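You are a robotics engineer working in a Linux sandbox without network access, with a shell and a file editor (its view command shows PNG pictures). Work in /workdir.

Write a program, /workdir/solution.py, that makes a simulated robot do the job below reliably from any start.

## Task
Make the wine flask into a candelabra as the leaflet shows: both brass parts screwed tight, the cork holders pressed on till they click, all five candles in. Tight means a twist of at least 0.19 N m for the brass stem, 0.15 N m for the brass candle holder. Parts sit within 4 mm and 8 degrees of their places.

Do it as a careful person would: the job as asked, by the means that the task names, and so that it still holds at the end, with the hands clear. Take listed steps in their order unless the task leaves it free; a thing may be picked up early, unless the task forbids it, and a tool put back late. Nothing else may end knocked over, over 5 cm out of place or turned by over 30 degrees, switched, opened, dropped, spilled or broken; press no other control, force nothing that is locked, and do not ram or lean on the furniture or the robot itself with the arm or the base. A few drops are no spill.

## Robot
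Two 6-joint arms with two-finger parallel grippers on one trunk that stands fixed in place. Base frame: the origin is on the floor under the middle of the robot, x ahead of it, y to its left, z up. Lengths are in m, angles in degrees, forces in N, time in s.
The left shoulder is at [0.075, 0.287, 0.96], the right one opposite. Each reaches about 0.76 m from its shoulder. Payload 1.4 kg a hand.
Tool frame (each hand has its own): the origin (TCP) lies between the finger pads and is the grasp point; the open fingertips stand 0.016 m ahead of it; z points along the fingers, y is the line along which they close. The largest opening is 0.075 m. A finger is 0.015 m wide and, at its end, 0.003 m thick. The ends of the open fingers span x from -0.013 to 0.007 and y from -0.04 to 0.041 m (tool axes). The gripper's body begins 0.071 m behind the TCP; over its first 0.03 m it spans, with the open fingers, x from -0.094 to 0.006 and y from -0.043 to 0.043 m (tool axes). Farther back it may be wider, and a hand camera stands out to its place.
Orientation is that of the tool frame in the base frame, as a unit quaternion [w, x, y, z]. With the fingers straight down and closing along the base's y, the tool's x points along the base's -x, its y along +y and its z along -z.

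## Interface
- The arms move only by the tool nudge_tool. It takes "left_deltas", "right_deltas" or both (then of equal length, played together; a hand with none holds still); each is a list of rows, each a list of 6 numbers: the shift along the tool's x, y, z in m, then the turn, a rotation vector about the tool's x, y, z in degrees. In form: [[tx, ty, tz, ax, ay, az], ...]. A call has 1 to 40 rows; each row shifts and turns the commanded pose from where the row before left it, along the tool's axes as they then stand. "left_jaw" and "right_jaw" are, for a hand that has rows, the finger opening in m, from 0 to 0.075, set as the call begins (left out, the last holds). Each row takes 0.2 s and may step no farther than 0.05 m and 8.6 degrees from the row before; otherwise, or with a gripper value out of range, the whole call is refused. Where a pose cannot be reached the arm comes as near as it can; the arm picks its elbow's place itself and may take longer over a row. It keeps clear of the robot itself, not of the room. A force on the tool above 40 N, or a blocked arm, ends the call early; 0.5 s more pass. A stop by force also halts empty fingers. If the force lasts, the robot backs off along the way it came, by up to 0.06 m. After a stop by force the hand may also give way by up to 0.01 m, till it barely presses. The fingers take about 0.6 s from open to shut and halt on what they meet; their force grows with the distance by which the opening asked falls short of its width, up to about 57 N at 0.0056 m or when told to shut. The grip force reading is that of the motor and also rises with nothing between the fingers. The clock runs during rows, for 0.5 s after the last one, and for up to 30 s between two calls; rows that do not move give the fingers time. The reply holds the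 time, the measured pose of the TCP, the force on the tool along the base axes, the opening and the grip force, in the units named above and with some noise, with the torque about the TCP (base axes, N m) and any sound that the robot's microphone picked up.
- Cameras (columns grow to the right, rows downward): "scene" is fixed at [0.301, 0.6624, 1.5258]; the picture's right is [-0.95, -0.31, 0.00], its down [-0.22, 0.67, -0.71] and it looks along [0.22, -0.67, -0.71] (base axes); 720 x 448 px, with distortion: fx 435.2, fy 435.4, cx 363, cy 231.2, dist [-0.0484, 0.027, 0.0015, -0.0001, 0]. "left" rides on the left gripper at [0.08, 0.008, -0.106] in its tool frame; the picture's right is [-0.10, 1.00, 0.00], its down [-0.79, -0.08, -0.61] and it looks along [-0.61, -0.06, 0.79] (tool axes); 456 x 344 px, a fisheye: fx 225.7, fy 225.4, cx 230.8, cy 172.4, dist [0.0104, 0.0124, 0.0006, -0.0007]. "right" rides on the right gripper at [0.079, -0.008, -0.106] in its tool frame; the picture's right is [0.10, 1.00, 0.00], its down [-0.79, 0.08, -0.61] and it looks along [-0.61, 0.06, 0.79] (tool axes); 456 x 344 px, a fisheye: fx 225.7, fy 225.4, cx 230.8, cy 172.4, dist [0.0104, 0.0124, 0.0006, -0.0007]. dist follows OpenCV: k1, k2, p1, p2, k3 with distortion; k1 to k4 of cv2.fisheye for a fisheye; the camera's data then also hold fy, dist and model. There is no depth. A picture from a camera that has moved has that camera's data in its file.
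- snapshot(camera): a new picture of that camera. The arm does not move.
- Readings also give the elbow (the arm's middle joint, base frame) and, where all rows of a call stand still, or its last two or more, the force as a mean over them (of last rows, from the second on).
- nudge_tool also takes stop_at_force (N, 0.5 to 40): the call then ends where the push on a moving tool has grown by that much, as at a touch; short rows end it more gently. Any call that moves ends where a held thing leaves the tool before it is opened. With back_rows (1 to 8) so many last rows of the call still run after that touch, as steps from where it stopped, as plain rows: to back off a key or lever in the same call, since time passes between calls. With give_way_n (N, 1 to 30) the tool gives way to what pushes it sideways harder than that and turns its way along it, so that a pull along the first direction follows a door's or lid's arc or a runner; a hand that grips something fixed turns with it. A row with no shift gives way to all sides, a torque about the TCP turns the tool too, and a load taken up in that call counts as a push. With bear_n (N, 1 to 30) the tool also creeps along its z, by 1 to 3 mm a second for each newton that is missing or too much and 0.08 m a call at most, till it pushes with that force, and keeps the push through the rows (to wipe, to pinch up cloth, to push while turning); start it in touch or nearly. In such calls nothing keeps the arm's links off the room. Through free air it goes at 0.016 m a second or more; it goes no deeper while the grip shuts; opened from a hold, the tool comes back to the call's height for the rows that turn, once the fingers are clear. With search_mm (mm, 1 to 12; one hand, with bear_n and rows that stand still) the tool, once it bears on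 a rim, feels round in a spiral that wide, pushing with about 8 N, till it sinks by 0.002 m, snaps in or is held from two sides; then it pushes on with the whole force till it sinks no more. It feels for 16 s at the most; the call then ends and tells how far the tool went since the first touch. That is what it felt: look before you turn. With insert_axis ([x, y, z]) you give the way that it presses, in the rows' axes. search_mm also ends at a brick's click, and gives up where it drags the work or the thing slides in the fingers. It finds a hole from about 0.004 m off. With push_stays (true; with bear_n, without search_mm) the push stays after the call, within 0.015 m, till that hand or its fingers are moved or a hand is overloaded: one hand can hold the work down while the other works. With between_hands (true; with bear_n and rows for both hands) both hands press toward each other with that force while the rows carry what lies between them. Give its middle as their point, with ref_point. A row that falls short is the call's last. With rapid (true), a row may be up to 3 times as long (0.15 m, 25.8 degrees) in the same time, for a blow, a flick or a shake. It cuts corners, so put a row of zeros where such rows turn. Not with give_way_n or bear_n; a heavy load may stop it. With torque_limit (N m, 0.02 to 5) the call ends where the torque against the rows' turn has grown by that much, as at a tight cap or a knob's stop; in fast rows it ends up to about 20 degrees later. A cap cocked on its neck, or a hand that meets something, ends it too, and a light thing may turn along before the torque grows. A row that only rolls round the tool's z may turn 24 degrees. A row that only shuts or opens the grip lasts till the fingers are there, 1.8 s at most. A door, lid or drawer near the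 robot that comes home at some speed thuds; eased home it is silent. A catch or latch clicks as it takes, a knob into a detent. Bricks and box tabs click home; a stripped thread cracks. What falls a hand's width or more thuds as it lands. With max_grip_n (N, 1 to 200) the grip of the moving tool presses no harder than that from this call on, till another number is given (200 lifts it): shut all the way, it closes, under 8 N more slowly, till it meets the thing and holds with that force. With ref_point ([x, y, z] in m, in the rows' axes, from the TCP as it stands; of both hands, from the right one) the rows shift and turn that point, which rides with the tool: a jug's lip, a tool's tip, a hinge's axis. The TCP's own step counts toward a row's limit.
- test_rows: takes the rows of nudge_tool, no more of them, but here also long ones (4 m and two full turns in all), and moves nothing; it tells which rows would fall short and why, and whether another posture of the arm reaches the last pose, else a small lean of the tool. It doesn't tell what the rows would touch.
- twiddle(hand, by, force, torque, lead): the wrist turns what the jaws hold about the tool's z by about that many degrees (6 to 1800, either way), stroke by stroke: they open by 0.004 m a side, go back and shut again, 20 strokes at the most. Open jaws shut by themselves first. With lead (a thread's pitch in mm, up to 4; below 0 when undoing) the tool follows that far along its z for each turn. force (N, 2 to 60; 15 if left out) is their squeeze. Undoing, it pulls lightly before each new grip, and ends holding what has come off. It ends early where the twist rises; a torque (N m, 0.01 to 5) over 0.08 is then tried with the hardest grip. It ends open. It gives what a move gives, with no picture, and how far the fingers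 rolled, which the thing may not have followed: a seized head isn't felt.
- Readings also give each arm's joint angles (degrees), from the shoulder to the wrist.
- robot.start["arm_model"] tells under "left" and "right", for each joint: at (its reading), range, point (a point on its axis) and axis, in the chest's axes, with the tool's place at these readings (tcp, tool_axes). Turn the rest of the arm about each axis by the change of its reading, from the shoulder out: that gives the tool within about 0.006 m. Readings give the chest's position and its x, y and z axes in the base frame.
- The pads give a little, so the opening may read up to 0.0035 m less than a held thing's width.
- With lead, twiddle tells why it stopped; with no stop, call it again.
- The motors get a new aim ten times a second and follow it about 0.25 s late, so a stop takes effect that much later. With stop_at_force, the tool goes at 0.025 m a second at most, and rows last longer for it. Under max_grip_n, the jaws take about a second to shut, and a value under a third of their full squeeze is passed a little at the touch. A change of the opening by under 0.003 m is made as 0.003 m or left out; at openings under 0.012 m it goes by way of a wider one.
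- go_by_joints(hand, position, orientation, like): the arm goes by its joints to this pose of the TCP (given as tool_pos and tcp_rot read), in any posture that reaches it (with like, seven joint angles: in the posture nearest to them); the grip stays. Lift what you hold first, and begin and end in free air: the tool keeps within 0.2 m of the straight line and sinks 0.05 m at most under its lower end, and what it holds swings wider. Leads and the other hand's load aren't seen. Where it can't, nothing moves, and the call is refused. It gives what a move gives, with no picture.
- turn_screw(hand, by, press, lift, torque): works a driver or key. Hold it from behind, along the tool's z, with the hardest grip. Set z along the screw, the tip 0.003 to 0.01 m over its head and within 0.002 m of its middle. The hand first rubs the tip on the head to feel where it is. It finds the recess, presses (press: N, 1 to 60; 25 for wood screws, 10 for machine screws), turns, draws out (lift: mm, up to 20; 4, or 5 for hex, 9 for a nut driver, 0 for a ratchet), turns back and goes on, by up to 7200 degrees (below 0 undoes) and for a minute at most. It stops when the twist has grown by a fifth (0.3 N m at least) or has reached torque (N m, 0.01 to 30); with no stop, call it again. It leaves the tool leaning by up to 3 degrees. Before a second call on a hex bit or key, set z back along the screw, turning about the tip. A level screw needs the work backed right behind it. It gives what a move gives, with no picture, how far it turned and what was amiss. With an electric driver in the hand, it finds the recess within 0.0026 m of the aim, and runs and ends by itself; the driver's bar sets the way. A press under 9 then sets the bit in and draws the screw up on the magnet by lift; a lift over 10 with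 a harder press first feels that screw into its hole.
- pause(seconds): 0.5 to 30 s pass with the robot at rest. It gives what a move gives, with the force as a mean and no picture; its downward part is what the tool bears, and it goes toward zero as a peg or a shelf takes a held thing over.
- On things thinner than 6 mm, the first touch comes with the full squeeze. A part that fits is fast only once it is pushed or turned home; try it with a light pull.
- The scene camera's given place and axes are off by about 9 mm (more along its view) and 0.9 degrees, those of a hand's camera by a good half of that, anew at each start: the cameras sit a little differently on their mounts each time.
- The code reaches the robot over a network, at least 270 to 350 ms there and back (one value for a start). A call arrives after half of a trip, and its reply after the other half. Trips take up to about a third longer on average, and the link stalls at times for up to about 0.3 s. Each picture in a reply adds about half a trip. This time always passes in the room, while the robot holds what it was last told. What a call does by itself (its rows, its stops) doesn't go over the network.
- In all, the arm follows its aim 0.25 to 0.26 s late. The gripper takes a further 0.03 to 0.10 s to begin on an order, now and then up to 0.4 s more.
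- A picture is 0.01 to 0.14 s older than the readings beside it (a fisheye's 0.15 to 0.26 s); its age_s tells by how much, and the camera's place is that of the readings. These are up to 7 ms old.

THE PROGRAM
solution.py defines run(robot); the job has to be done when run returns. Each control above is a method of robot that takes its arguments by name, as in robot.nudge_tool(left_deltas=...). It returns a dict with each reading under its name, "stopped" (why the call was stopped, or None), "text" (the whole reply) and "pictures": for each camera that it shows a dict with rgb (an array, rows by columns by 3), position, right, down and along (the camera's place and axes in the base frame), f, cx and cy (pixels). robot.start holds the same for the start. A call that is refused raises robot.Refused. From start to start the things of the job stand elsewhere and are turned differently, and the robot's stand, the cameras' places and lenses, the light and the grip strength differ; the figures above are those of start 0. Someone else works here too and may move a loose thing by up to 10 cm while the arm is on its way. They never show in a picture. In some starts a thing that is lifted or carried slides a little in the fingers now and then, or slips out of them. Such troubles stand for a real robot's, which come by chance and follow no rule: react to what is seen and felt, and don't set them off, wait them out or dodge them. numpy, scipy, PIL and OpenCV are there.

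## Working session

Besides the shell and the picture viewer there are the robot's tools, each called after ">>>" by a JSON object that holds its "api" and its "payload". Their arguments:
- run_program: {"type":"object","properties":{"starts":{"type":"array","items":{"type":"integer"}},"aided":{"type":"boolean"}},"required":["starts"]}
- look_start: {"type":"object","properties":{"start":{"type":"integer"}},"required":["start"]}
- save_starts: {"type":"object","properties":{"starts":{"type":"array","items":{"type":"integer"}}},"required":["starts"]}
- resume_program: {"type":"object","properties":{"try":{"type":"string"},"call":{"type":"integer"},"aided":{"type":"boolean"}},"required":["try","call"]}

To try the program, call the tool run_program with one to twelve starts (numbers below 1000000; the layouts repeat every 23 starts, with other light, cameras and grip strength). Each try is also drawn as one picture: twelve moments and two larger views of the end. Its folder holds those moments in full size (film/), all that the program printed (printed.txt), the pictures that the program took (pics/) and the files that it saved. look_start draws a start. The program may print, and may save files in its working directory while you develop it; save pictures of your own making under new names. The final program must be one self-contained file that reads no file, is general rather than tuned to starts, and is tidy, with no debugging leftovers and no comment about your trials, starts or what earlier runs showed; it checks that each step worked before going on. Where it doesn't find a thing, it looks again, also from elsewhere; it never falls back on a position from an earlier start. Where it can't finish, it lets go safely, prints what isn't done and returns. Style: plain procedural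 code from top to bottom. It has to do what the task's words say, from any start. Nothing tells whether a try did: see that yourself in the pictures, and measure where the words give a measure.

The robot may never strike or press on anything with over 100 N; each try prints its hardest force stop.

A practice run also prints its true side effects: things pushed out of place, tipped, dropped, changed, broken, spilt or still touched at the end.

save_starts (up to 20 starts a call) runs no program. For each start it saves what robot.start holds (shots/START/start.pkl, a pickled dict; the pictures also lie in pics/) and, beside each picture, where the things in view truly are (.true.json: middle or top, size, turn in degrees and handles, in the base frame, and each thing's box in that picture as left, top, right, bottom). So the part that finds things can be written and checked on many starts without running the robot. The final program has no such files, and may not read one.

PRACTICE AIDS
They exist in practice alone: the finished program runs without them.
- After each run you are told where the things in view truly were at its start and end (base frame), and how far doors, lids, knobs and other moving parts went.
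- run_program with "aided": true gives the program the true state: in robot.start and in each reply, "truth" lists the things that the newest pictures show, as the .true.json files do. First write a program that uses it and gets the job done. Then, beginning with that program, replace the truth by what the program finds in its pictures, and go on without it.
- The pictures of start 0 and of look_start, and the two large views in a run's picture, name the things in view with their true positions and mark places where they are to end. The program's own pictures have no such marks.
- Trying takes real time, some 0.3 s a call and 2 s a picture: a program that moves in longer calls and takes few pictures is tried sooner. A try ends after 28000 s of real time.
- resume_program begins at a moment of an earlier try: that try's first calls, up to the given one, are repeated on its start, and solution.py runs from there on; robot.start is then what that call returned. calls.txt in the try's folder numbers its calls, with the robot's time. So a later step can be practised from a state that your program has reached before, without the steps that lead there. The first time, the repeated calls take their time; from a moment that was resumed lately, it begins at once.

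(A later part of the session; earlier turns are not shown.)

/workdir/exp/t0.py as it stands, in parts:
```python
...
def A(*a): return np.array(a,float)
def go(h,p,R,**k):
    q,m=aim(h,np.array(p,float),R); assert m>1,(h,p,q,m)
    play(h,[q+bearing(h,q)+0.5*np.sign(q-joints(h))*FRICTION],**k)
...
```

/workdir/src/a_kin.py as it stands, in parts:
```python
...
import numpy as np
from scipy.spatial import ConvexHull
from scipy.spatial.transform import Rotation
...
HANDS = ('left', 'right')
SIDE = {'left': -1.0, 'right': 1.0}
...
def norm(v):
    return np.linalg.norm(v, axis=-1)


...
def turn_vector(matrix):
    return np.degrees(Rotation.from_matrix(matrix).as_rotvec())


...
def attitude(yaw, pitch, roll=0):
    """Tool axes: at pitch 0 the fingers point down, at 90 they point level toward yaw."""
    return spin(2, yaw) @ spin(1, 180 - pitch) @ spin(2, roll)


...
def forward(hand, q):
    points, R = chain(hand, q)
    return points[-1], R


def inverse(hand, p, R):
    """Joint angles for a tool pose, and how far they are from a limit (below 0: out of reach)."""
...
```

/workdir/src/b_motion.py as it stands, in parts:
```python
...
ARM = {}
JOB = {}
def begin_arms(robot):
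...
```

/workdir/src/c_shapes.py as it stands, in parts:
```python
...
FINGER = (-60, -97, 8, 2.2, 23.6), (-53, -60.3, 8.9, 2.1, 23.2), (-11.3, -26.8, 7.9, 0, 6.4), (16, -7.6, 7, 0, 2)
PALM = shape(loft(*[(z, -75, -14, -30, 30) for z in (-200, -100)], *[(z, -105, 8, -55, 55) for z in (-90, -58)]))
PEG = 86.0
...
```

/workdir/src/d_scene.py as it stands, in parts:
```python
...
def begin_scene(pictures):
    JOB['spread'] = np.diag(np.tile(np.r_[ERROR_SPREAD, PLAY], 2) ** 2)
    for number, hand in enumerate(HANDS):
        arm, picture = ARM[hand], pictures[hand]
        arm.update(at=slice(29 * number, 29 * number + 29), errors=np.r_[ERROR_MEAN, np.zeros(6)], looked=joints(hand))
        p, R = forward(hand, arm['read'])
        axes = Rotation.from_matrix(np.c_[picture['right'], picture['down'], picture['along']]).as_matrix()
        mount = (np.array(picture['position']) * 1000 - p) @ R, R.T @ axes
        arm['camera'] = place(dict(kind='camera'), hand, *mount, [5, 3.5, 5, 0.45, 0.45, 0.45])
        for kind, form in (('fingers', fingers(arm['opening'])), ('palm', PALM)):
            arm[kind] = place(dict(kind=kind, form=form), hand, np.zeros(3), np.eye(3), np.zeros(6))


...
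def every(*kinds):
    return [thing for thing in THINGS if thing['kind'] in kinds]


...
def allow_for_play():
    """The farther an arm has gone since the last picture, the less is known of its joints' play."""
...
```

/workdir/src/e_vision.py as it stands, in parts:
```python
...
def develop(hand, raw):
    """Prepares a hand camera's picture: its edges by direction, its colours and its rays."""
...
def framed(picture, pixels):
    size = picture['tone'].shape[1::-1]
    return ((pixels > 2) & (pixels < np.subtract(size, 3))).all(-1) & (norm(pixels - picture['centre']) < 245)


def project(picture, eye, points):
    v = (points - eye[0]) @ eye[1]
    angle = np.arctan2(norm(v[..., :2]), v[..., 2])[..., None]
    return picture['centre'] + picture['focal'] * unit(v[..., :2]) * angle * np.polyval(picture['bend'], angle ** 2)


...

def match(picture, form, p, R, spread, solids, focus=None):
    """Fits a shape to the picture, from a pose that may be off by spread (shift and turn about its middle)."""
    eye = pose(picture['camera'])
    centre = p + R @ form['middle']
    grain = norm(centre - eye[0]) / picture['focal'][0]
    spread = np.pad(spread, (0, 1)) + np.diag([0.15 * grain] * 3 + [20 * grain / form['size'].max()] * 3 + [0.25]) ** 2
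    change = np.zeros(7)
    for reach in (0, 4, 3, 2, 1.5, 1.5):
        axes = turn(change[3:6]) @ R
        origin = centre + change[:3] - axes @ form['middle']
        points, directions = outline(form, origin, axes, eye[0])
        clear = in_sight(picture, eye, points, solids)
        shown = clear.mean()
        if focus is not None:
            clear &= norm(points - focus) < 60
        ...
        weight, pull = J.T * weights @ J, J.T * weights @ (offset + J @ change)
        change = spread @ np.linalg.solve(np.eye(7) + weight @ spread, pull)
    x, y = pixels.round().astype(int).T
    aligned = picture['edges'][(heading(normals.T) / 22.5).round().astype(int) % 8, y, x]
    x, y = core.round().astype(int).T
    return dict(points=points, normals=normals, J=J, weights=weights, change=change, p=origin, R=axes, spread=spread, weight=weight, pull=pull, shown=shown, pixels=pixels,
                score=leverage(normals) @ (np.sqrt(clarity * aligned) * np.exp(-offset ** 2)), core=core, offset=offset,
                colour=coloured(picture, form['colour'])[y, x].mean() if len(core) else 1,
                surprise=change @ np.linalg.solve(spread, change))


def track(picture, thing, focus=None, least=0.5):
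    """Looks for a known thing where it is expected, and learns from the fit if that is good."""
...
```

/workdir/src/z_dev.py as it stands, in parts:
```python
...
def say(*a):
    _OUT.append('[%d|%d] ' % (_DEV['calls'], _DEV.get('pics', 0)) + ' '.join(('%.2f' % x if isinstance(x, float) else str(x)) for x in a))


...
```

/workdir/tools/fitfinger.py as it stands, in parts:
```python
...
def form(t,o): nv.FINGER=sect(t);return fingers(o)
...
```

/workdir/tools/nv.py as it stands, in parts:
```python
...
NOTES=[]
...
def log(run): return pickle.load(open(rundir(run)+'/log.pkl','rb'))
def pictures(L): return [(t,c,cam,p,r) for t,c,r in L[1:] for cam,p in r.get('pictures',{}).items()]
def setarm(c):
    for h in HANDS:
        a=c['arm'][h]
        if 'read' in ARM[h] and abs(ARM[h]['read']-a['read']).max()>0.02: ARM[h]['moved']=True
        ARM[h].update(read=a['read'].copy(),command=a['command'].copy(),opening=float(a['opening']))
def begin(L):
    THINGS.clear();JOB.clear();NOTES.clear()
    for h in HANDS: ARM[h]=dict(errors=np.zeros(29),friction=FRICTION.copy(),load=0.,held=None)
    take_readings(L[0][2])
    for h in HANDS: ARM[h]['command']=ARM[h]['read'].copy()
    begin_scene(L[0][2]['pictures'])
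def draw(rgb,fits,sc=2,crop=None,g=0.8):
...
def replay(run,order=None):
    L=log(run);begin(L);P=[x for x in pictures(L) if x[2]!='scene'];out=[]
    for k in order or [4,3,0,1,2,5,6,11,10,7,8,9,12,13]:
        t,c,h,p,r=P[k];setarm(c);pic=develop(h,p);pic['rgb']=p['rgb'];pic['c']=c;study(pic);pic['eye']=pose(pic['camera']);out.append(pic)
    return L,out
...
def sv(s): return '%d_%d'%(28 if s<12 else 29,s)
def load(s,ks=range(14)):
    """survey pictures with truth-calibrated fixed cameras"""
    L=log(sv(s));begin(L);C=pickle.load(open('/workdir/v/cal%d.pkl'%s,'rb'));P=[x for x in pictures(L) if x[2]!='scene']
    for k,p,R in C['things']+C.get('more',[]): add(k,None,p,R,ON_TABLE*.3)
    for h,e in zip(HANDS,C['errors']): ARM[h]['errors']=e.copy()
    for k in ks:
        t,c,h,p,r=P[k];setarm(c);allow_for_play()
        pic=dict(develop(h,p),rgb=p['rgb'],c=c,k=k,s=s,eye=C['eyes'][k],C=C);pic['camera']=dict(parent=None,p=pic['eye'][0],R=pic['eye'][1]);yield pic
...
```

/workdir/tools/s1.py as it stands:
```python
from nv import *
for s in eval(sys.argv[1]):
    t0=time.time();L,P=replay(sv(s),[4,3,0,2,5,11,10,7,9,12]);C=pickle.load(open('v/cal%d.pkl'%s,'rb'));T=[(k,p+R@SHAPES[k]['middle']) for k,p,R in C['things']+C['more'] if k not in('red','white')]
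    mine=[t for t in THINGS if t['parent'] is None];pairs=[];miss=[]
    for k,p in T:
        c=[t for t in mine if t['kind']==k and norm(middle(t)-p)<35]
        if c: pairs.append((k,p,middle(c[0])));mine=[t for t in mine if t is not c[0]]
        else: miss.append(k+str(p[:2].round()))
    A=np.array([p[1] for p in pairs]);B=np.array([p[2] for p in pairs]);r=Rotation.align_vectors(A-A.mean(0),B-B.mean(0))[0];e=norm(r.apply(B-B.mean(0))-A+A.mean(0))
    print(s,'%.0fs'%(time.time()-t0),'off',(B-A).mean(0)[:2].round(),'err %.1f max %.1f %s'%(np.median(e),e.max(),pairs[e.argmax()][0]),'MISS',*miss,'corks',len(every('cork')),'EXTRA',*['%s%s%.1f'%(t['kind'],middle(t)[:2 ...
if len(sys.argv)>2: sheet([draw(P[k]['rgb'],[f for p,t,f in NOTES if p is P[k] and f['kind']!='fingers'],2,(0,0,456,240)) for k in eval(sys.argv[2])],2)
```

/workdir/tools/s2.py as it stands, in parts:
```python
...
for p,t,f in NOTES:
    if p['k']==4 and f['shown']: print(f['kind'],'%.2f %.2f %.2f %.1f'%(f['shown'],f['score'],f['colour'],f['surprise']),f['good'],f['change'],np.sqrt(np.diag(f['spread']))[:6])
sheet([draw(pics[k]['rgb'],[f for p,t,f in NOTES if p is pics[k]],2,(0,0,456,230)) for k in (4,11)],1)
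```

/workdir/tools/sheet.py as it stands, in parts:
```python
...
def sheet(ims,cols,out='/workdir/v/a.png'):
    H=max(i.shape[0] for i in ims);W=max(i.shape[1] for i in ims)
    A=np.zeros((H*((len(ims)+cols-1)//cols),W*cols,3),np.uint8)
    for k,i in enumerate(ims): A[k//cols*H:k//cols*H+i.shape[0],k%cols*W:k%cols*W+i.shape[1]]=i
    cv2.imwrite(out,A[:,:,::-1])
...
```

View /workdir/v/a.png

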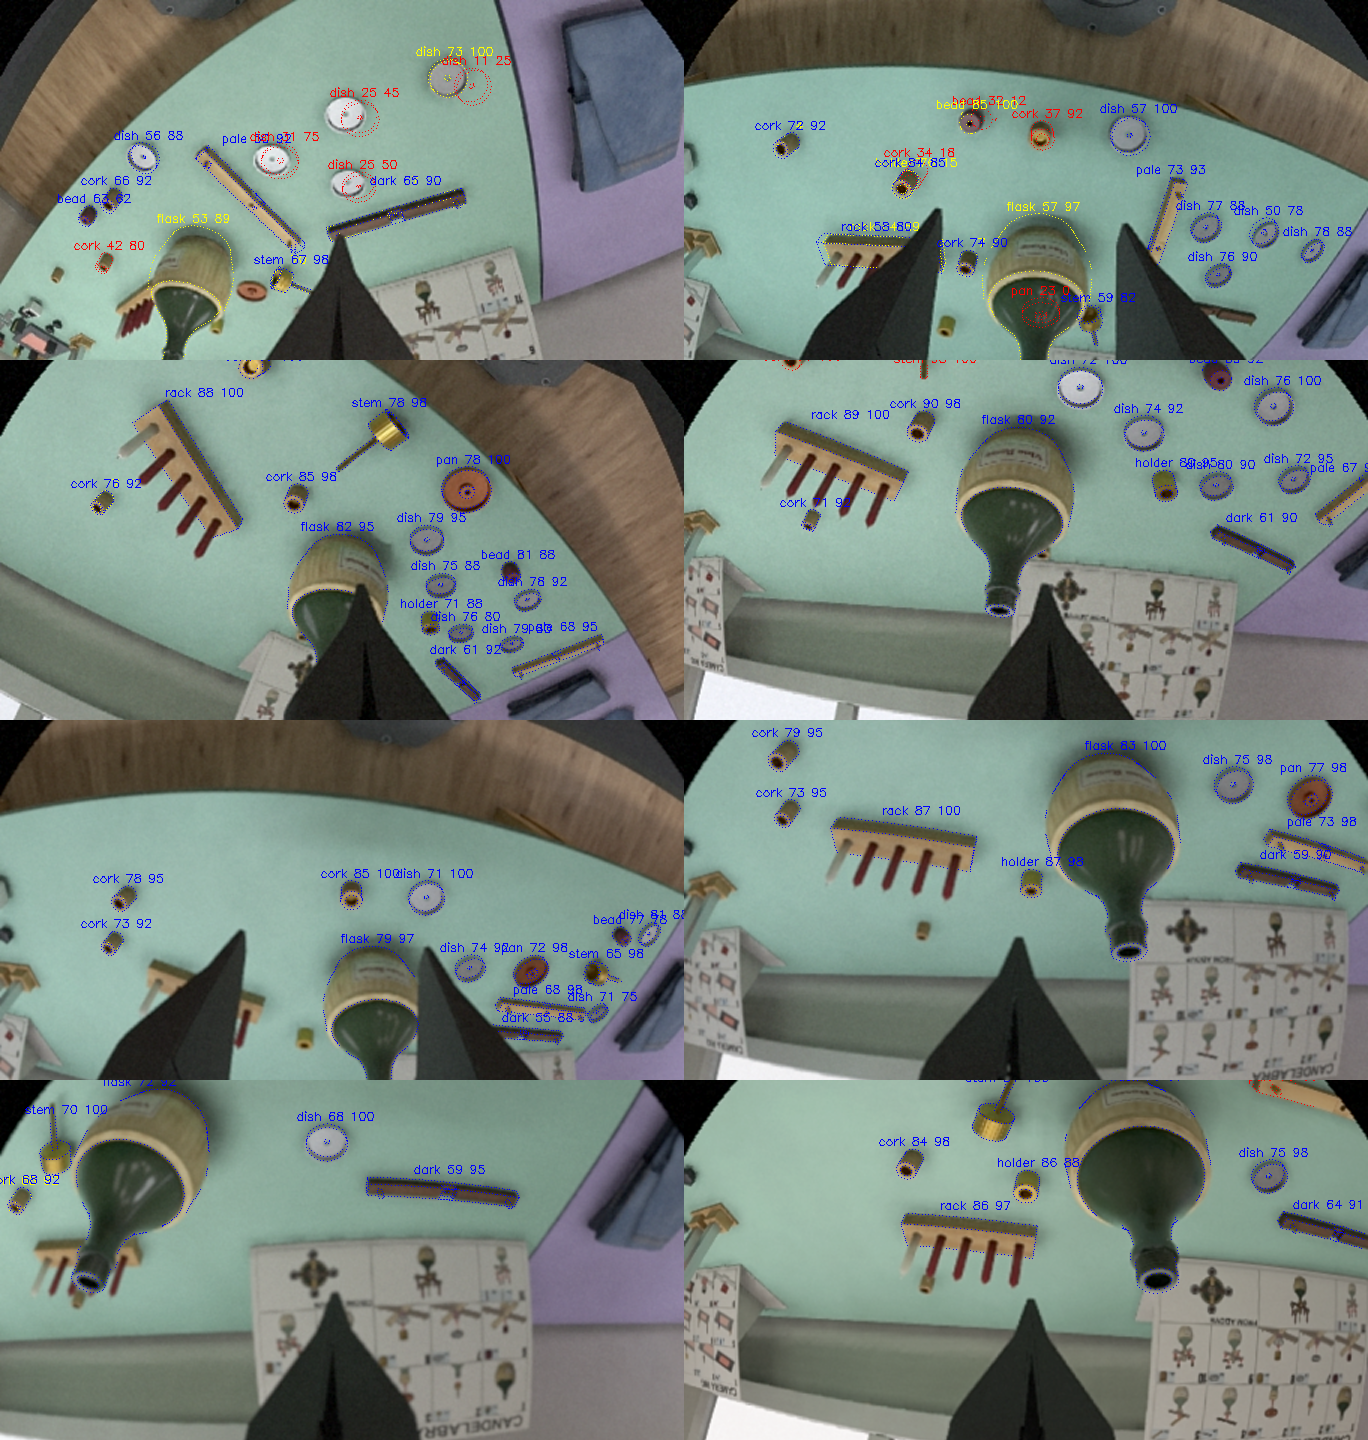

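```bash
cd /workdir && cat > tools/s6.py <<'E'
from nv import *
ims=[]
for s in range(23):
    L=log(sv(s));begin(L);P=pictures(L);o=''
    for h,ks in (('left',(4,3,0,2)),('right',(11,10,7,9))):
        p0=ARM[h]['camera']['p'].copy();D=[];S=[]
        for k in ks:
            setarm(P[k][1]);allow_for_play();pic=develop(h,P[k][3]);f=track(pic,ARM[h]['fingers'],least=.45);D.append(ARM[h]['camera']['p']-p0);S.append(int(100*f['score']))
            if k==ks[0] and f['score']<.66: ims.append(draw(P[k][3]['rgb'],[f],1.5,(60,100,440,300)))
        o+='%s %s %.1f | '%(S,D[-1].round(),norm(D[0]-D[-1]))
    print(s,o)
sheet(ims[:4],2)
E
./py tools/s6.py
```

```text
0 [63, 57, 64, 68] [-4.  0.  4.] 0.2 | [74, 52, 69, 64] [ 2. -4.  0.] 0.8 | 
1 [72, 57, 63, 65] [ 7. -2. -1.] 1.3 | [69, 59, 71, 64] [ 6.  4. -3.] 1.1 | 
2 [70, 59, 63, 67] [ 3. -1.  4.] 0.8 | [59, 49, 69, 65] [-4.  7.  6.] 0.3 | 
3 [66, 59, 66, 69] [-3.  2.  9.] 0.2 | [63, 56, 70, 65] [3. 3. 0.] 0.4 | 
4 [46, 52, 57, 62] [-0. -2. 10.] 0.6 | [68, 55, 68, 62] [-5. -4.  7.] 0.2 | 
5 [62, 54, 63, 69] [-3. -3.  6.] 0.6 | [72, 57, 68, 63] [2. 0. 0.] 0.6 | 
6 [64, 55, 62, 69] [ 2.  2. -3.] 0.3 | [58, 48, 62, 55] [-7. -4. 11.] 0.5 | 
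7 [67, 51, 65, 69] [ 4. -6.  0.] 0.3 | [68, 53, 70, 65] [-0. -2. -1.] 0.1 | 
8 [76, 62, 62, 65] [ 7. -1. -1.] 1.0 | [61, 55, 70, 62] [-3.  1.  0.] 0.8 | 
9 [72, 58, 63, 69] [1. 3. 1.] 0.2 | [61, 47, 67, 61] [-2.  3.  5.] 0.2 | 
10 [66, 56, 59, 67] [ 1. -0.  6.] 0.4 | [67, 53, 66, 60] [1. 3. 1.] 0.8 | 
11 [68, 56, 64, 68] [ 6.  6. -3.] 0.6 | [64, 55, 68, 64] [-5.  3. 10.] 0.3 | 
12 [68, 53, 63, 67] [1. 1. 9.] 0.8 | [57, 56, 66, 66] [-4.  2.  6.] 0.1 | 
13 [71, 59, 64, 66] [ 1. -6. -0.] 0.7 | [29, 31, 34, 38] [0. 0. 0.] 0.0 | 
14 [77, 57, 62, 68] [11.  3. -1.] 1.3 | [63, 57, 69, 64] [-5.  1.  7.] 0.3 | 
15 [63, 55, 63, 67] [-4.  3. 10.] 0.2 | [77, 55, 69, 65] [ 2. -1.  3.] 0.3 | 
16 [68, 58, 59, 65] [ 2. -1.  2.] 0.8 | [54, 50, 63, 56] [-8.  2. 11.] 0.6 | 
17 [68, 57, 64, 68] [ 5.  5. -3.] 0.9 | [67, 51, 68, 64] [-2.  6.  6.] 0.6 | 
18 [70, 59, 65, 71] [2. 2. 4.] 0.8 | [65, 51, 67, 62] [-0. -3. -2.] 0.8 | 
19 [62, 57, 66, 64] [ 0.  3. -1.] 0.5 | [66, 52, 70, 64] [ 3.  2. -3.] 0.5 | 
20 [71, 55, 65, 65] [5. 2. 1.] 0.6 | [61, 55, 67, 63] [-3.  5.  8.] 0.3 | 
21 [63, 58, 63, 70] [-0.  0.  7.] 0.2 | [60, 60, 69, 64] [-6.  3.  6.] 0.4 | 
22 [67, 58, 66, 68] [ 1.  4. -3.] 0.1 | [65, 54, 70, 65] [-4.  7.  4.] 0.6 | 
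```

```bash
cd /workdir && sed -i 's/^FINGER = .*/FINGER = (-63.5, -97, 8, 2.2, 23.6), (-56.5, -60, 8.9, 2.1, 23.2), (-14.8, -27, 7.9, 0, 6.4), (12.5, -7.6, 7, 0, 2)/; s/for z in (-90, -58)/for z in (-90, -61)/' src/c_shapes.py && sed -i 's/\[5, 3.5, 5, 0.45/[5, 4, 5, 0.45/' src/d_scene.py && cat > tools/s7.py <<'E'
from nv import *
s=int(sys.argv[1]);L,P=replay(sv(s),[4,3]);C=pickle.load(open('v/cal%d.pkl'%s,'rb'))
for p,t,f in NOTES:
    if t is not None and f['shown']: print(int(p is P[1]),f['kind'],'%.2f %.2f %.2f %.1f'%(f['shown'],f['score'],f['colour'],f['surprise']),f['good'],f['change'],np.sqrt(np.diag(f['spread']))[:6])
print(P[0]['eye'][0],C['eyes'][4][0],turn_vector(P[0]['eye'][1]@C['eyes'][4][1].T));print(C['errors'][0])
E
./py tools/s7.py 14
```

```text
0 fingers 0.40 0.76 1.00 8.5 True [11.25 -3.73 -6.14 -0.02  0.25 -0.34 -0.17] [5.04 4.17 5.1  0.46 0.46 0.46]
0 pale 1.00 0.73 1.00 14.0 True [-2.39  2.66  4.72 -7.59  0.57 -0.22 -0.48] [ 4.07  4.06 15.77  2.75  2.97  1.61]
0 cork 1.00 0.80 0.95 4.6 True [ 0.89 -2.69 -3.71  2.76 -1.04 -0.01 -0.32] [4.02 4.02 5.55 1.84 1.63 2.1 ]
0 bead 1.00 0.78 0.78 10.2 True [-3.01 -9.79  4.76  0.3   0.38 -0.01 -0.37] [4.01 4.02 4.58 1.88 1.71 2.24]
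0 dish 1.00 0.71 1.00 5.4 True [ 0.53 -8.01 -1.01  0.44 -0.09  0.   -0.25] [4.01 4.01 3.47 1.28 1.09 1.83]
0 dish 1.00 0.72 1.00 6.7 True [-0.96 -8.73 -0.14  0.75 -0.08  0.    0.3 ] [4.01 4.01 4.02 1.24 1.12 1.85]
0 dish 1.00 0.67 0.97 4.7 True [-1.32 -7.6  -0.51  0.8   0.26 -0.01  0.15] [4.01 4.01 2.65 1.2  1.17 1.89]
0 dish 1.00 0.71 1.00 14.8 True [-3.65 -9.38 -3.38  0.75 -0.44  0.02  0.63] [4.02 4.02 3.69 1.24 1.22 1.93]
0 cork 1.00 0.64 0.93 6.1 True [ 3.98 -5.7   2.58  0.46 -1.19  0.   -0.32] [4.02 4.02 3.28 1.71 1.73 2.29]
0 dish 1.00 0.66 1.00 9.8 True [ 0.02 -2.54 -1.19  0.82  0.31  0.01 -0.71] [4.01 4.01 1.92 0.91 0.98 1.8 ]
1 fingers 0.42 0.57 1.00 3.4 True [-0.09  0.11  0.45  0.2   0.03  0.06 -0.23] [0.39 0.25 0.52 0.21 0.26 0.25]
1 pale 1.00 0.50 0.93 22.9 True [-19.23   8.53  -7.26   1.26   1.96   1.06  -0.31] [5.49 6.06 3.11 0.65 0.68 0.51]
1 bead 1.00 0.64 0.65 16.8 True [ 7.03  0.14 -6.3   0.52 -0.04  0.09 -0.1 ] [2.54 2.21 2.56 1.93 1.94 2.5 ]
1 cork 1.00 0.66 0.90 7.8 True [-2.26  0.45 -1.18 -0.55 -0.01 -0.01 -0.15] [1.03 1.74 1.92 1.66 1.68 2.29]
1 cork 1.00 0.46 0.82 15.3 False [ 3.69 -2.11 -4.16  0.26 -1.33  0.32 -0.25] [1.26 2.35 2.12 2.01 2.02 2.56]
1 dish 1.00 0.30 0.75 7.5 False [-3.04 -1.03 -1.09  0.37  0.29  0.34  0.21] [1.32 1.13 1.69 0.9  0.93 1.82]
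1 dish 1.00 0.25 0.45 9.7 False [-3.18 -2.63 -1.55  0.32  0.27  0.26 -0.44] [1.86 1.27 1.92 0.86 0.88 1.8 ]
1 dish 1.00 0.22 0.55 7.7 False [-3.39 -2.2  -2.37  0.25  0.4   0.2  -0.27] [1.95 1.33 1.92 0.95 0.97 1.85]
1 dish 1.00 0.15 0.40 13.7 False [-5.46 -6.05 -1.22  0.29  0.28  0.25 -0.32] [2.71 1.97 2.35 0.9  0.92 1.82]
1 dish 1.00 0.67 0.95 25.8 True [-2.62 -2.18 -1.21  1.28  0.42  0.33 -0.77] [0.75 1.42 1.68 0.98 1.   1.86]
1 dark 0.94 0.65 0.90 1.0 True [-0.06 -0.18  0.24  0.15  0.04 -1.38 -0.07] [4.01 4.01 2.13 0.35 0.41 1.61]
[ 192.14  141.29 1116.75] [ 196.78  125.34 1113.03] [ 6.92 -0.25 -2.49]
[-0.12  0.66 -1.58  1.2  -0.59  2.13  0.    0.07 -0.01  0.5   0.72  0.1   0.14  0.37  0.85  0.41 -0.02  0.28 -1.76  2.38  2.93  0.72 -0.7  -0.   -0.    0.    0.    0.   -0.  ]
```

```bash
cd /workdir && python3 - <<'E'
s=open('src/e_vision.py').read()
old=s[s.index("    grain = norm(centre"):s.index("    change = np.zeros(7)")]
s=s.replace(old,"""    spread = np.pad(spread, (0, 1)) + fitting_error(form, R, centre - eye[0], picture['focal'][0])
""")
s=s.replace('''def match(''','''def fitting_error(form, R, ray, focal):
    """What blur, shadows and gleams may add to a fit's shift, turn and stoutness."""
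    grain = norm(ray) / focal
    shift = (0.15 * grain) ** 2 * np.eye(3) + np.outer(ray, ray) * (0.4 * grain / form['size'].max()) ** 2
    turned = (55 * grain) ** 2 / (norm(form['size']) ** 2 - form['size'] ** 2)
    return block_diag(shift, R * turned @ R.T, 0.25 ** 2)


def match(''')
open('src/e_vision.py','w').write(s)
E
sed -i 's/^from scipy.spatial import ConvexHull/from scipy.linalg import block_diag\nfrom scipy.spatial import ConvexHull/' src/a_kin.py; ./par tools/s1.py | cut -c1-150
```

```text
0 5s off [10. -2.] err 0.4 max 1.1 rack MISS corks 3 EXTRA cork[ 514. -259.]4.9 cork[ 399. -373.]3.4 cork[ 674. -507.]2.2
2 7s off [1. 4.] err 0.5 max 1.6 rack MISS corks 3 EXTRA cork[390. -92.]4.8 cork[ 417. -387.]4.2 cork[ 493. -431.]3.8 pale[ 275. -130.]0.1
4 6s off [6. 7.] err 0.8 max 2.9 rack MISS corks 4 EXTRA
6 7s off [-2. -2.] err 0.9 max 2.6 rack MISS corks 4 EXTRA rack[ 257. -459.]0.7
8 6s off [-5. -1.] err 1.0 max 2.5 rack MISS corks 3 EXTRA cork[ 601. -196.]3.8 cork[ 345. -291.]3.0 cork[ 692. -120.]1.5
10 7s off [-4.  8.] err 1.3 max 2.6 rack MISS corks 4 EXTRA
12 7s off [ 5. -2.] err 0.8 max 2.1 cork MISS corks 4 EXTRA rack[ 215. -156.]0.7
14 6s off [-3. -8.] err 0.4 max 1.0 holder MISS corks 4 EXTRA
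16 7s off [ 4. -9.] err 0.8 max 2.7 stem MISS corks 4 EXTRA rack[224. 509.]0.6
18 5s off [-2.  4.] err 0.9 max 3.5 rack MISS corks 4 EXTRA
20 6s off [-10.   3.] err 0.5 max 2.1 rack MISS corks 4 EXTRA
22 5s off [-6. -0.] err 0.9 max 2.3 cork MISS corks 4 EXTRA
1 6s off [-4. -5.] err 1.7 max 5.7 holder MISS corks 4 EXTRA
3 6s off [-8. -3.] err 0.7 max 1.9 rack MISS corks 3 EXTRA cork[ 255. -147.]4.1 cork[ 344. -138.]4.7 holder[ 443. -153.]4.0 cork[ 581. -284.]3.0
5 7s off [ 4. -3.] err 0.9 max 2.7 holder MISS corks 4 EXTRA rack[165. 114.]1.8 rack[ 164. -111.]0.6
7 6s off [7. 3.] err 1.0 max 2.1 cork MISS corks 4 EXTRA
9 7s off [2. 8.] err 0.6 max 2.7 rack MISS corks 4 EXTRA
11 6s off [ 5. -1.] err 0.6 max 2.2 rack MISS corks 4 EXTRA
13 9s off [-1. -6.] err 1.3 max 3.0 cork MISS corks 4 EXTRA
15 7s off [-8. -9.] err 0.6 max 1.2 holder MISS corks 4 EXTRA
17 7s off [ 7. -5.] err 0.4 max 1.3 holder MISS corks 4 EXTRA rack[222. 511.]0.6
19 5s off [-0. -5.] err 0.4 max 1.9 rack MISS cork[555. -62.] corks 2 EXTRA cork[ 278. -232.]3.6 cork[ 501. -296.]4.9
21 9s off [11.  3.] err 4.2 max 9.1 rack MISS corks 4 EXTRA
```

```bash
cd /workdir && df -h /workdir | tail -1 && du -sh runs && ls runs/029_start12 runs/029_start12/pics | head -20 && cat > tools/s8.py <<'E'
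from nv import *
for s in eval(sys.argv[1]):
    L,P=replay(sv(s),[4,3,0,2,5,11,10,7,9,12]);C=pickle.load(open('v/cal%d.pkl'%s,'rb'));hp=[p for k,p,R in C['things'] if k=='holder'][0];o=[]
    for t in sorted(every('cork','holder'),key=lambda t:norm(t['p']-hp)):
        v=[]
        for p,tt,f in NOTES:
            if tt is t and f['good'] and f['shown']>.9:
                x,y=f['core'].round().astype(int).T;h=p['hsv'][y,x];v.append(np.median(h[:,1]+(h[:,0]-40)*.01))
        o.append('%.0f(%.0f-%.0f)'%(100*np.mean(v),100*min(v),100*max(v)))
    print(s,*o)
E
./par tools/s8.py
```

```text
/dev/vda        252G  2.7G   79G   4% /
1018M	runs
runs/029_start12:
calls.txt
film
film.png
kept.pkl
log.pkl
pics
printed.txt
say.txt
solution.py

runs/029_start12/pics:
000_left.json
000_left.png
000_right.json
000_right.png
000_scene.json
000_scene.png
007_left.json
007_left.png
0 81(75-84) 54(53-55) 53(53-54) 54(52-57)
2 79(78-79) 53(51-54) 52(50-55) 52(50-53)
4 69(65-77) 53(51-59) 55(53-56) 52(50-56) 54(49-59)
6 79(77-80) 51(49-54) 51(50-53) 55(52-56) 52(51-53)
8 77(67-85) 54(52-55) 56(51-64) 51(50-52)
10 71(67-73) 48(47-50) 53(50-55) 50(49-50) 49(48-50)
12 76(69-83) 53(52-54) 51(51-52) 50(44-53) 51(49-55)
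14 80(77-83) 54(50-56) 54(52-56) 53(50-59) 51(49-54)
16 77(75-79) 51(50-53) 50(47-52) 55(51-61) 51(49-55)
18 77(72-80) 52(49-55) 53(49-59) 53(52-54) 53(51-54)
20 74(67-82) 52(50-54) 53(51-56) 51(50-53) 52(51-52)
22 73(64-82) 55(51-63) 54(49-61) 52(52-53) 53(52-55)
1 74(67-78) 51(50-52) 52(49-54) 52(49-58) 52(48-63)
3 76(68-83) 53(50-58) 55(49-67) 53(51-55) 53(52-54)
5 72(65-76) 51(50-52) 53(49-60) 54(51-58) 52(51-53)
7 77(76-80) 50(49-52) 54(52-57) 53(50-58) 53(49-64)
9 71(69-76) 52(51-55) 50(49-51) 48(46-49) 51(48-54)
11 72(70-74) 53(51-55) 50(48-53) 55(52-58) 52(51-53)
13 75(67-84) 55(49-59) 51(50-52) 54(47-63) 52(48-63)
15 74(66-79) 54(53-54) 51(49-56) 52(48-55) 53(50-56)
17 80(80-80) 57(54-58) 56(53-59) 54(51-55) 52(50-56)
19 74(73-75) 55(50-57) 56(50-66)
21 77(71-80) 55(53-56) 55(54-56) 55(54-56) 51(50-54)
```

```bash
cd /workdir && cat > tools/s9.py <<'E'
from nv import *
ims=[]
for s,ks in ((7,(6,13)),(2,(6,13))):
  for pic in load(s,ks):
    im=draw(pic['rgb'],[],1.7,g=.5)
    def line(a,b,c):
        X=np.linspace(a,b,150);u=project(pic,pic['eye'],X);u=u[framed(pic,u)]
        for x,y in (u*1.7).astype(int): im[y,x]=c
    for z,c in ((890,(255,0,0)),(800,(255,255,0))):
        for x in (100,200): line([x,-400,z],[x,400,z],c)
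    for x in (600,700):
        for y in (0,300): line([x,y,740],[x+.35*250,y,990],(0,0,255))
    ims.append(im)
sheet(ims,2)
E
./py tools/s9.py
```

```text
(no output)
```

View /workdir/v/a.png

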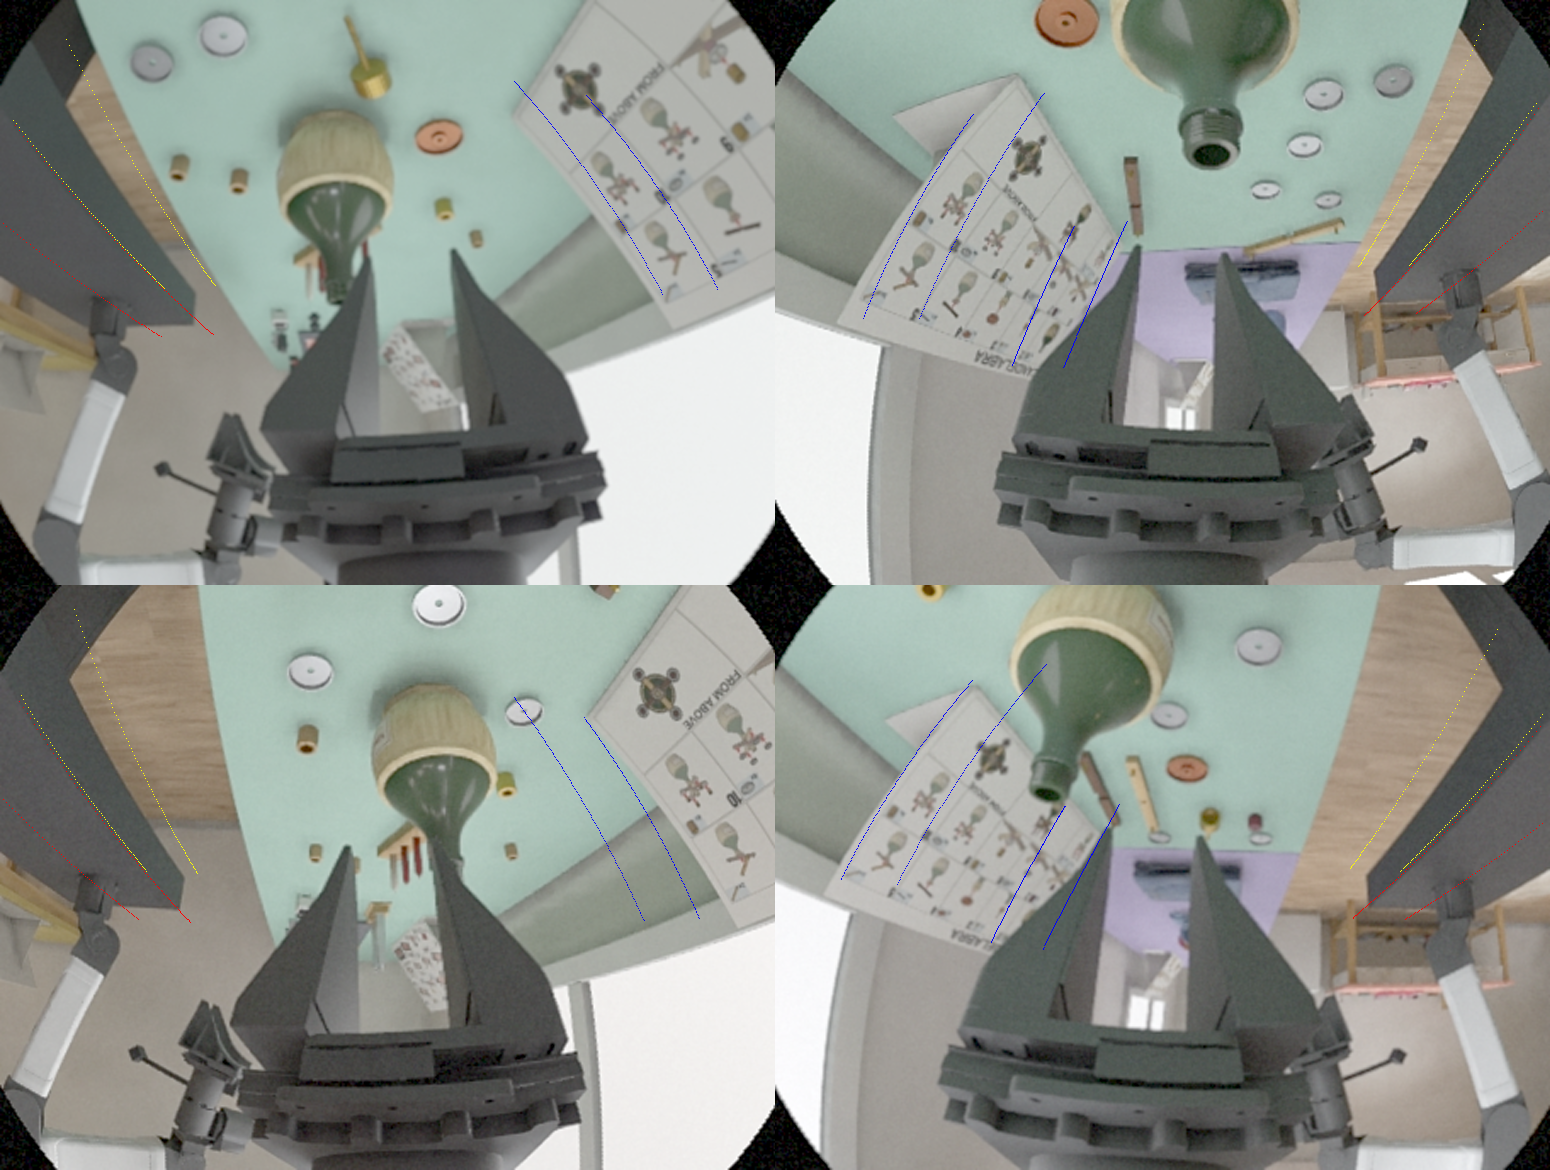

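```bash
cd /workdir && cat > exp/t8.py <<'E'
def probe(h,name,way):
    p,R=forward(h,ARM[h]['command']);rows=[]
    for p1,R1 in way:
        rows.append(np.r_[(p1-p)@R/1000,turn_vector(R.T@R1)].tolist());p,R=p1,R1
    try: r=JOB['robot'].test_rows(**{h+'_deltas':rows});say(name,[round(inverse(h,*w)[1]) for w in way[::6]])
    except Exception as e: say(name,e)
def run(robot):
    begin_arms(robot)
    for h in HANDS: go(h,[300,-400*SIDE[h],1030],attitude(0,20))
    h='left'
    for name,y,z,ya,P in (('A',150,750,0,0),('B',0,750,-90,0),('C',0,750,-90,30),('D',100,750,-45,35),('E',0,750,-60,-15)):
        R=attitude(ya,P);probe(h,name,[(A(360,y,900),R)]+[(A(x,y,z),R) for x in range(360,170,-5)])
    R=attitude(-60,0);probe(h,'F',[(A(150,50,z),R) for z in range(1000,880,-4)])
    R=attitude(60,0);probe(h,'G',[(A(300,600,1000),R),(A(150,600,1000),R)]+[(A(150,y,750),R) for y in range(600,430,-5)])
E
cat old/a_kin.py old/b_motion.py exp/t0.py exp/t8.py src/z_dev.py > solution.py
```

```text
(no output)
```

>>> {"api": "run_program", "payload": {"starts": [45], "aided": true}}

```text
start 45: the program ran to its end; ended at 9 s after 11 calls; force stops 0; side effects: none; picture: runs/030_start45/film.png
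truly, at the start (base frame, m): copper drip pan middle [0.556, -0.042, 0.745], turned -105.0 degrees; wooden bead middle [0.386, 0.045, 0.752], turned -132.0 degrees; dark arm middle [0.524, 0.265, 0.753], turned 68.0 degrees; pale arm middle [0.438, 0.136, 0.753], turned -95.0 degrees; tin drip dish middle [0.411, 0.37, 0.744], turned -97.0 degrees; red candle middle [0.436, -0.212, 0.787], turned -90.0 degrees; tin drip dish middle [0.227, -0.045, 0.744], turned -147.0 degrees; red candle middle [0.436, -0.248, 0.787], turned -90.0 degrees; tin drip dish middle [0.328, 0.34, 0.744], turned -141.0 degrees; red candle middle [0.436, -0.284, 0.787], turned -90.0 degrees; tin drip dish middle [0.25, 0.107, 0.744], turned 170.0 degrees; red candle middle [0.436, -0.32, 0.787], turned -90.0 degrees; tin drip dish middle [0.236, 0.188, 0.744], turned 79.0 degrees; white candle middle [0.437, -0.356, 0.787], turned -90.0 degrees; brass stem middle [0.333, 0.217, 0.758], turned 170.0 degrees; brass candle holder middle [0.225, -0.206, 0.754], turned 176.0 degrees
truly, at the end (base frame, m): copper drip pan middle [0.556, -0.042, 0.745], turned -105.0 degrees; wooden bead middle [0.386, 0.045, 0.752], turned -132.0 degrees; dark arm middle [0.524, 0.265, 0.753], turned 68.0 degrees; pale arm middle [0.438, 0.136, 0.753], turned -95.0 degrees; tin drip dish middle [0.411, 0.37, 0.744], turned -97.0 degrees; red candle middle [0.436, -0.212, 0.787], turned -90.0 degrees; tin drip dish middle [0.227, -0.045, 0.744], turned -147.0 degrees; red candle middle [0.436, -0.248, 0.787], turned -90.0 degrees; tin drip dish middle [0.328, 0.34, 0.744], turned -141.0 degrees; red candle middle [0.436, -0.284, 0.787], turned -90.0 degrees; tin drip dish middle [0.25, 0.107, 0.744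], turned 170.0 degrees; red candle middle [0.436, -0.32, 0.787], turned -90.0 degrees; tin drip dish middle [0.236, 0.188, 0.744], turned 79.0 degrees; white candle middle [0.437, -0.356, 0.787], turned -90.0 degrees; brass stem middle [0.333, 0.217, 0.758], turned 170.0 degrees; brass candle holder middle [0.225, -0.206, 0.754], turned 176.0 degrees
```

```bash
cd /workdir && cut -c1-600 runs/030_start45/say.txt
```

```text
[5|0] TEXT ["left hand would fall short: row 24, 25, 26, 27, 28, 29, 30, 31, 32, 33, 34, 35, 36, 37, 38, 39 (row 24: the arm would meet the robot's body; short by 0.005 m and 0.0 degrees; no clear posture reaches the last pose from here; it does with the tool turned by [-11.0, 11.0, 0.0] degrees about the base axes)"]
[5|0] A [25, 58, 54, 47, 41, 34, 29]
[6|0] TEXT ["left hand would fall short: row 30, 31, 32, 33, 34, 35, 36, 37, 38, 39 (row 30: the arm would meet the robot's body; short by 0.008 m and 0.0 degrees; no clear posture reaches the last pose from here)"]
[6|0] B [14, 44, 47, 50, 52, 54, 56]
[7|0] TEXT ["left hand would fall short: row 30, 31, 32, 33, 34, 35, 36, 37, 38, 39 (row 30: the arm would meet the robot's body; short by 0.008 m and 0.0 degrees; no clear posture reaches the last pose from here)"]
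[7|0] C [48, 60, 54, 48, 43, 38, 34]
[8|0] TEXT ["left hand would fall short: row 21, 22, 23, 24, 25, 26, 27, 28, 29, 30, 31, 32, 33, 34, 35, 36, 37, 38, 39 (row 21: the arm would meet the robot's body; short by 0.007 m and 0.0 degrees; no clear posture reaches the last pose from here)"]
[8|0] D [50, 32, 26, 20, 15, 11, 8]
[9|0] TEXT ['left hand would fall short: row 1, 2, 32, 33, 34, 35, 36, 37, 38, 39 (row 1: joint 4 at its end (1 is at the shoulder); short by 0.053 m and 9.0 degrees; no clear posture reaches the last pose from here)']
[9|0] E [-27, 15, 20, 25, 28, 31, 34]
[10|0] TEXT ['every row is in reach']
[10|0] F [7, 13, 18, 24, 29]
[11|0] TEXT ['left hand would fall short: row 1, 22, 23, 24, 25, 26, 27, 28, 29, 30, 31, 32, 33, 34, 35, 36 (row 1: joint 4 at its end (1 is at the shoulder); short by 0.018 m and 5.0 degrees; no clear posture reaches the last pose from here; it does with the tool turned by [-13.0, 7.0, 0.0] degrees about the base axes)']
[11|0] G [-6, 57, 50, 42, 36, 29]
[11|0] real 3.90 cpu 0.28
```

```bash
cd /workdir && cat > tools/s9.py <<'E'
from nv import *
ims=[]
for s,ks in ((22,(0,3,6,7,10,13)),):
  for pic in load(s,ks):
    im=draw(pic['rgb'],[],1.2,g=.5)
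    def line(a,b,c):
        X=np.linspace(a,b,150);u=project(pic,pic['eye'],X);u=u[framed(pic,u)]
        for x,y in (u*1.2).astype(int): im[y,x]=c
    for x,z,c in ((200,890,(255,0,0)),(170,870,(255,255,0)),(140,850,(0,255,255))):
        line([x,-380,z],[x,380,z],c)
        for y in (-380,380): line([x,y,z],[x,y,z-80],c)
    ims.append(im)
sheet(ims,3)
E
./py tools/s9.py
```

```text
(no output)
```

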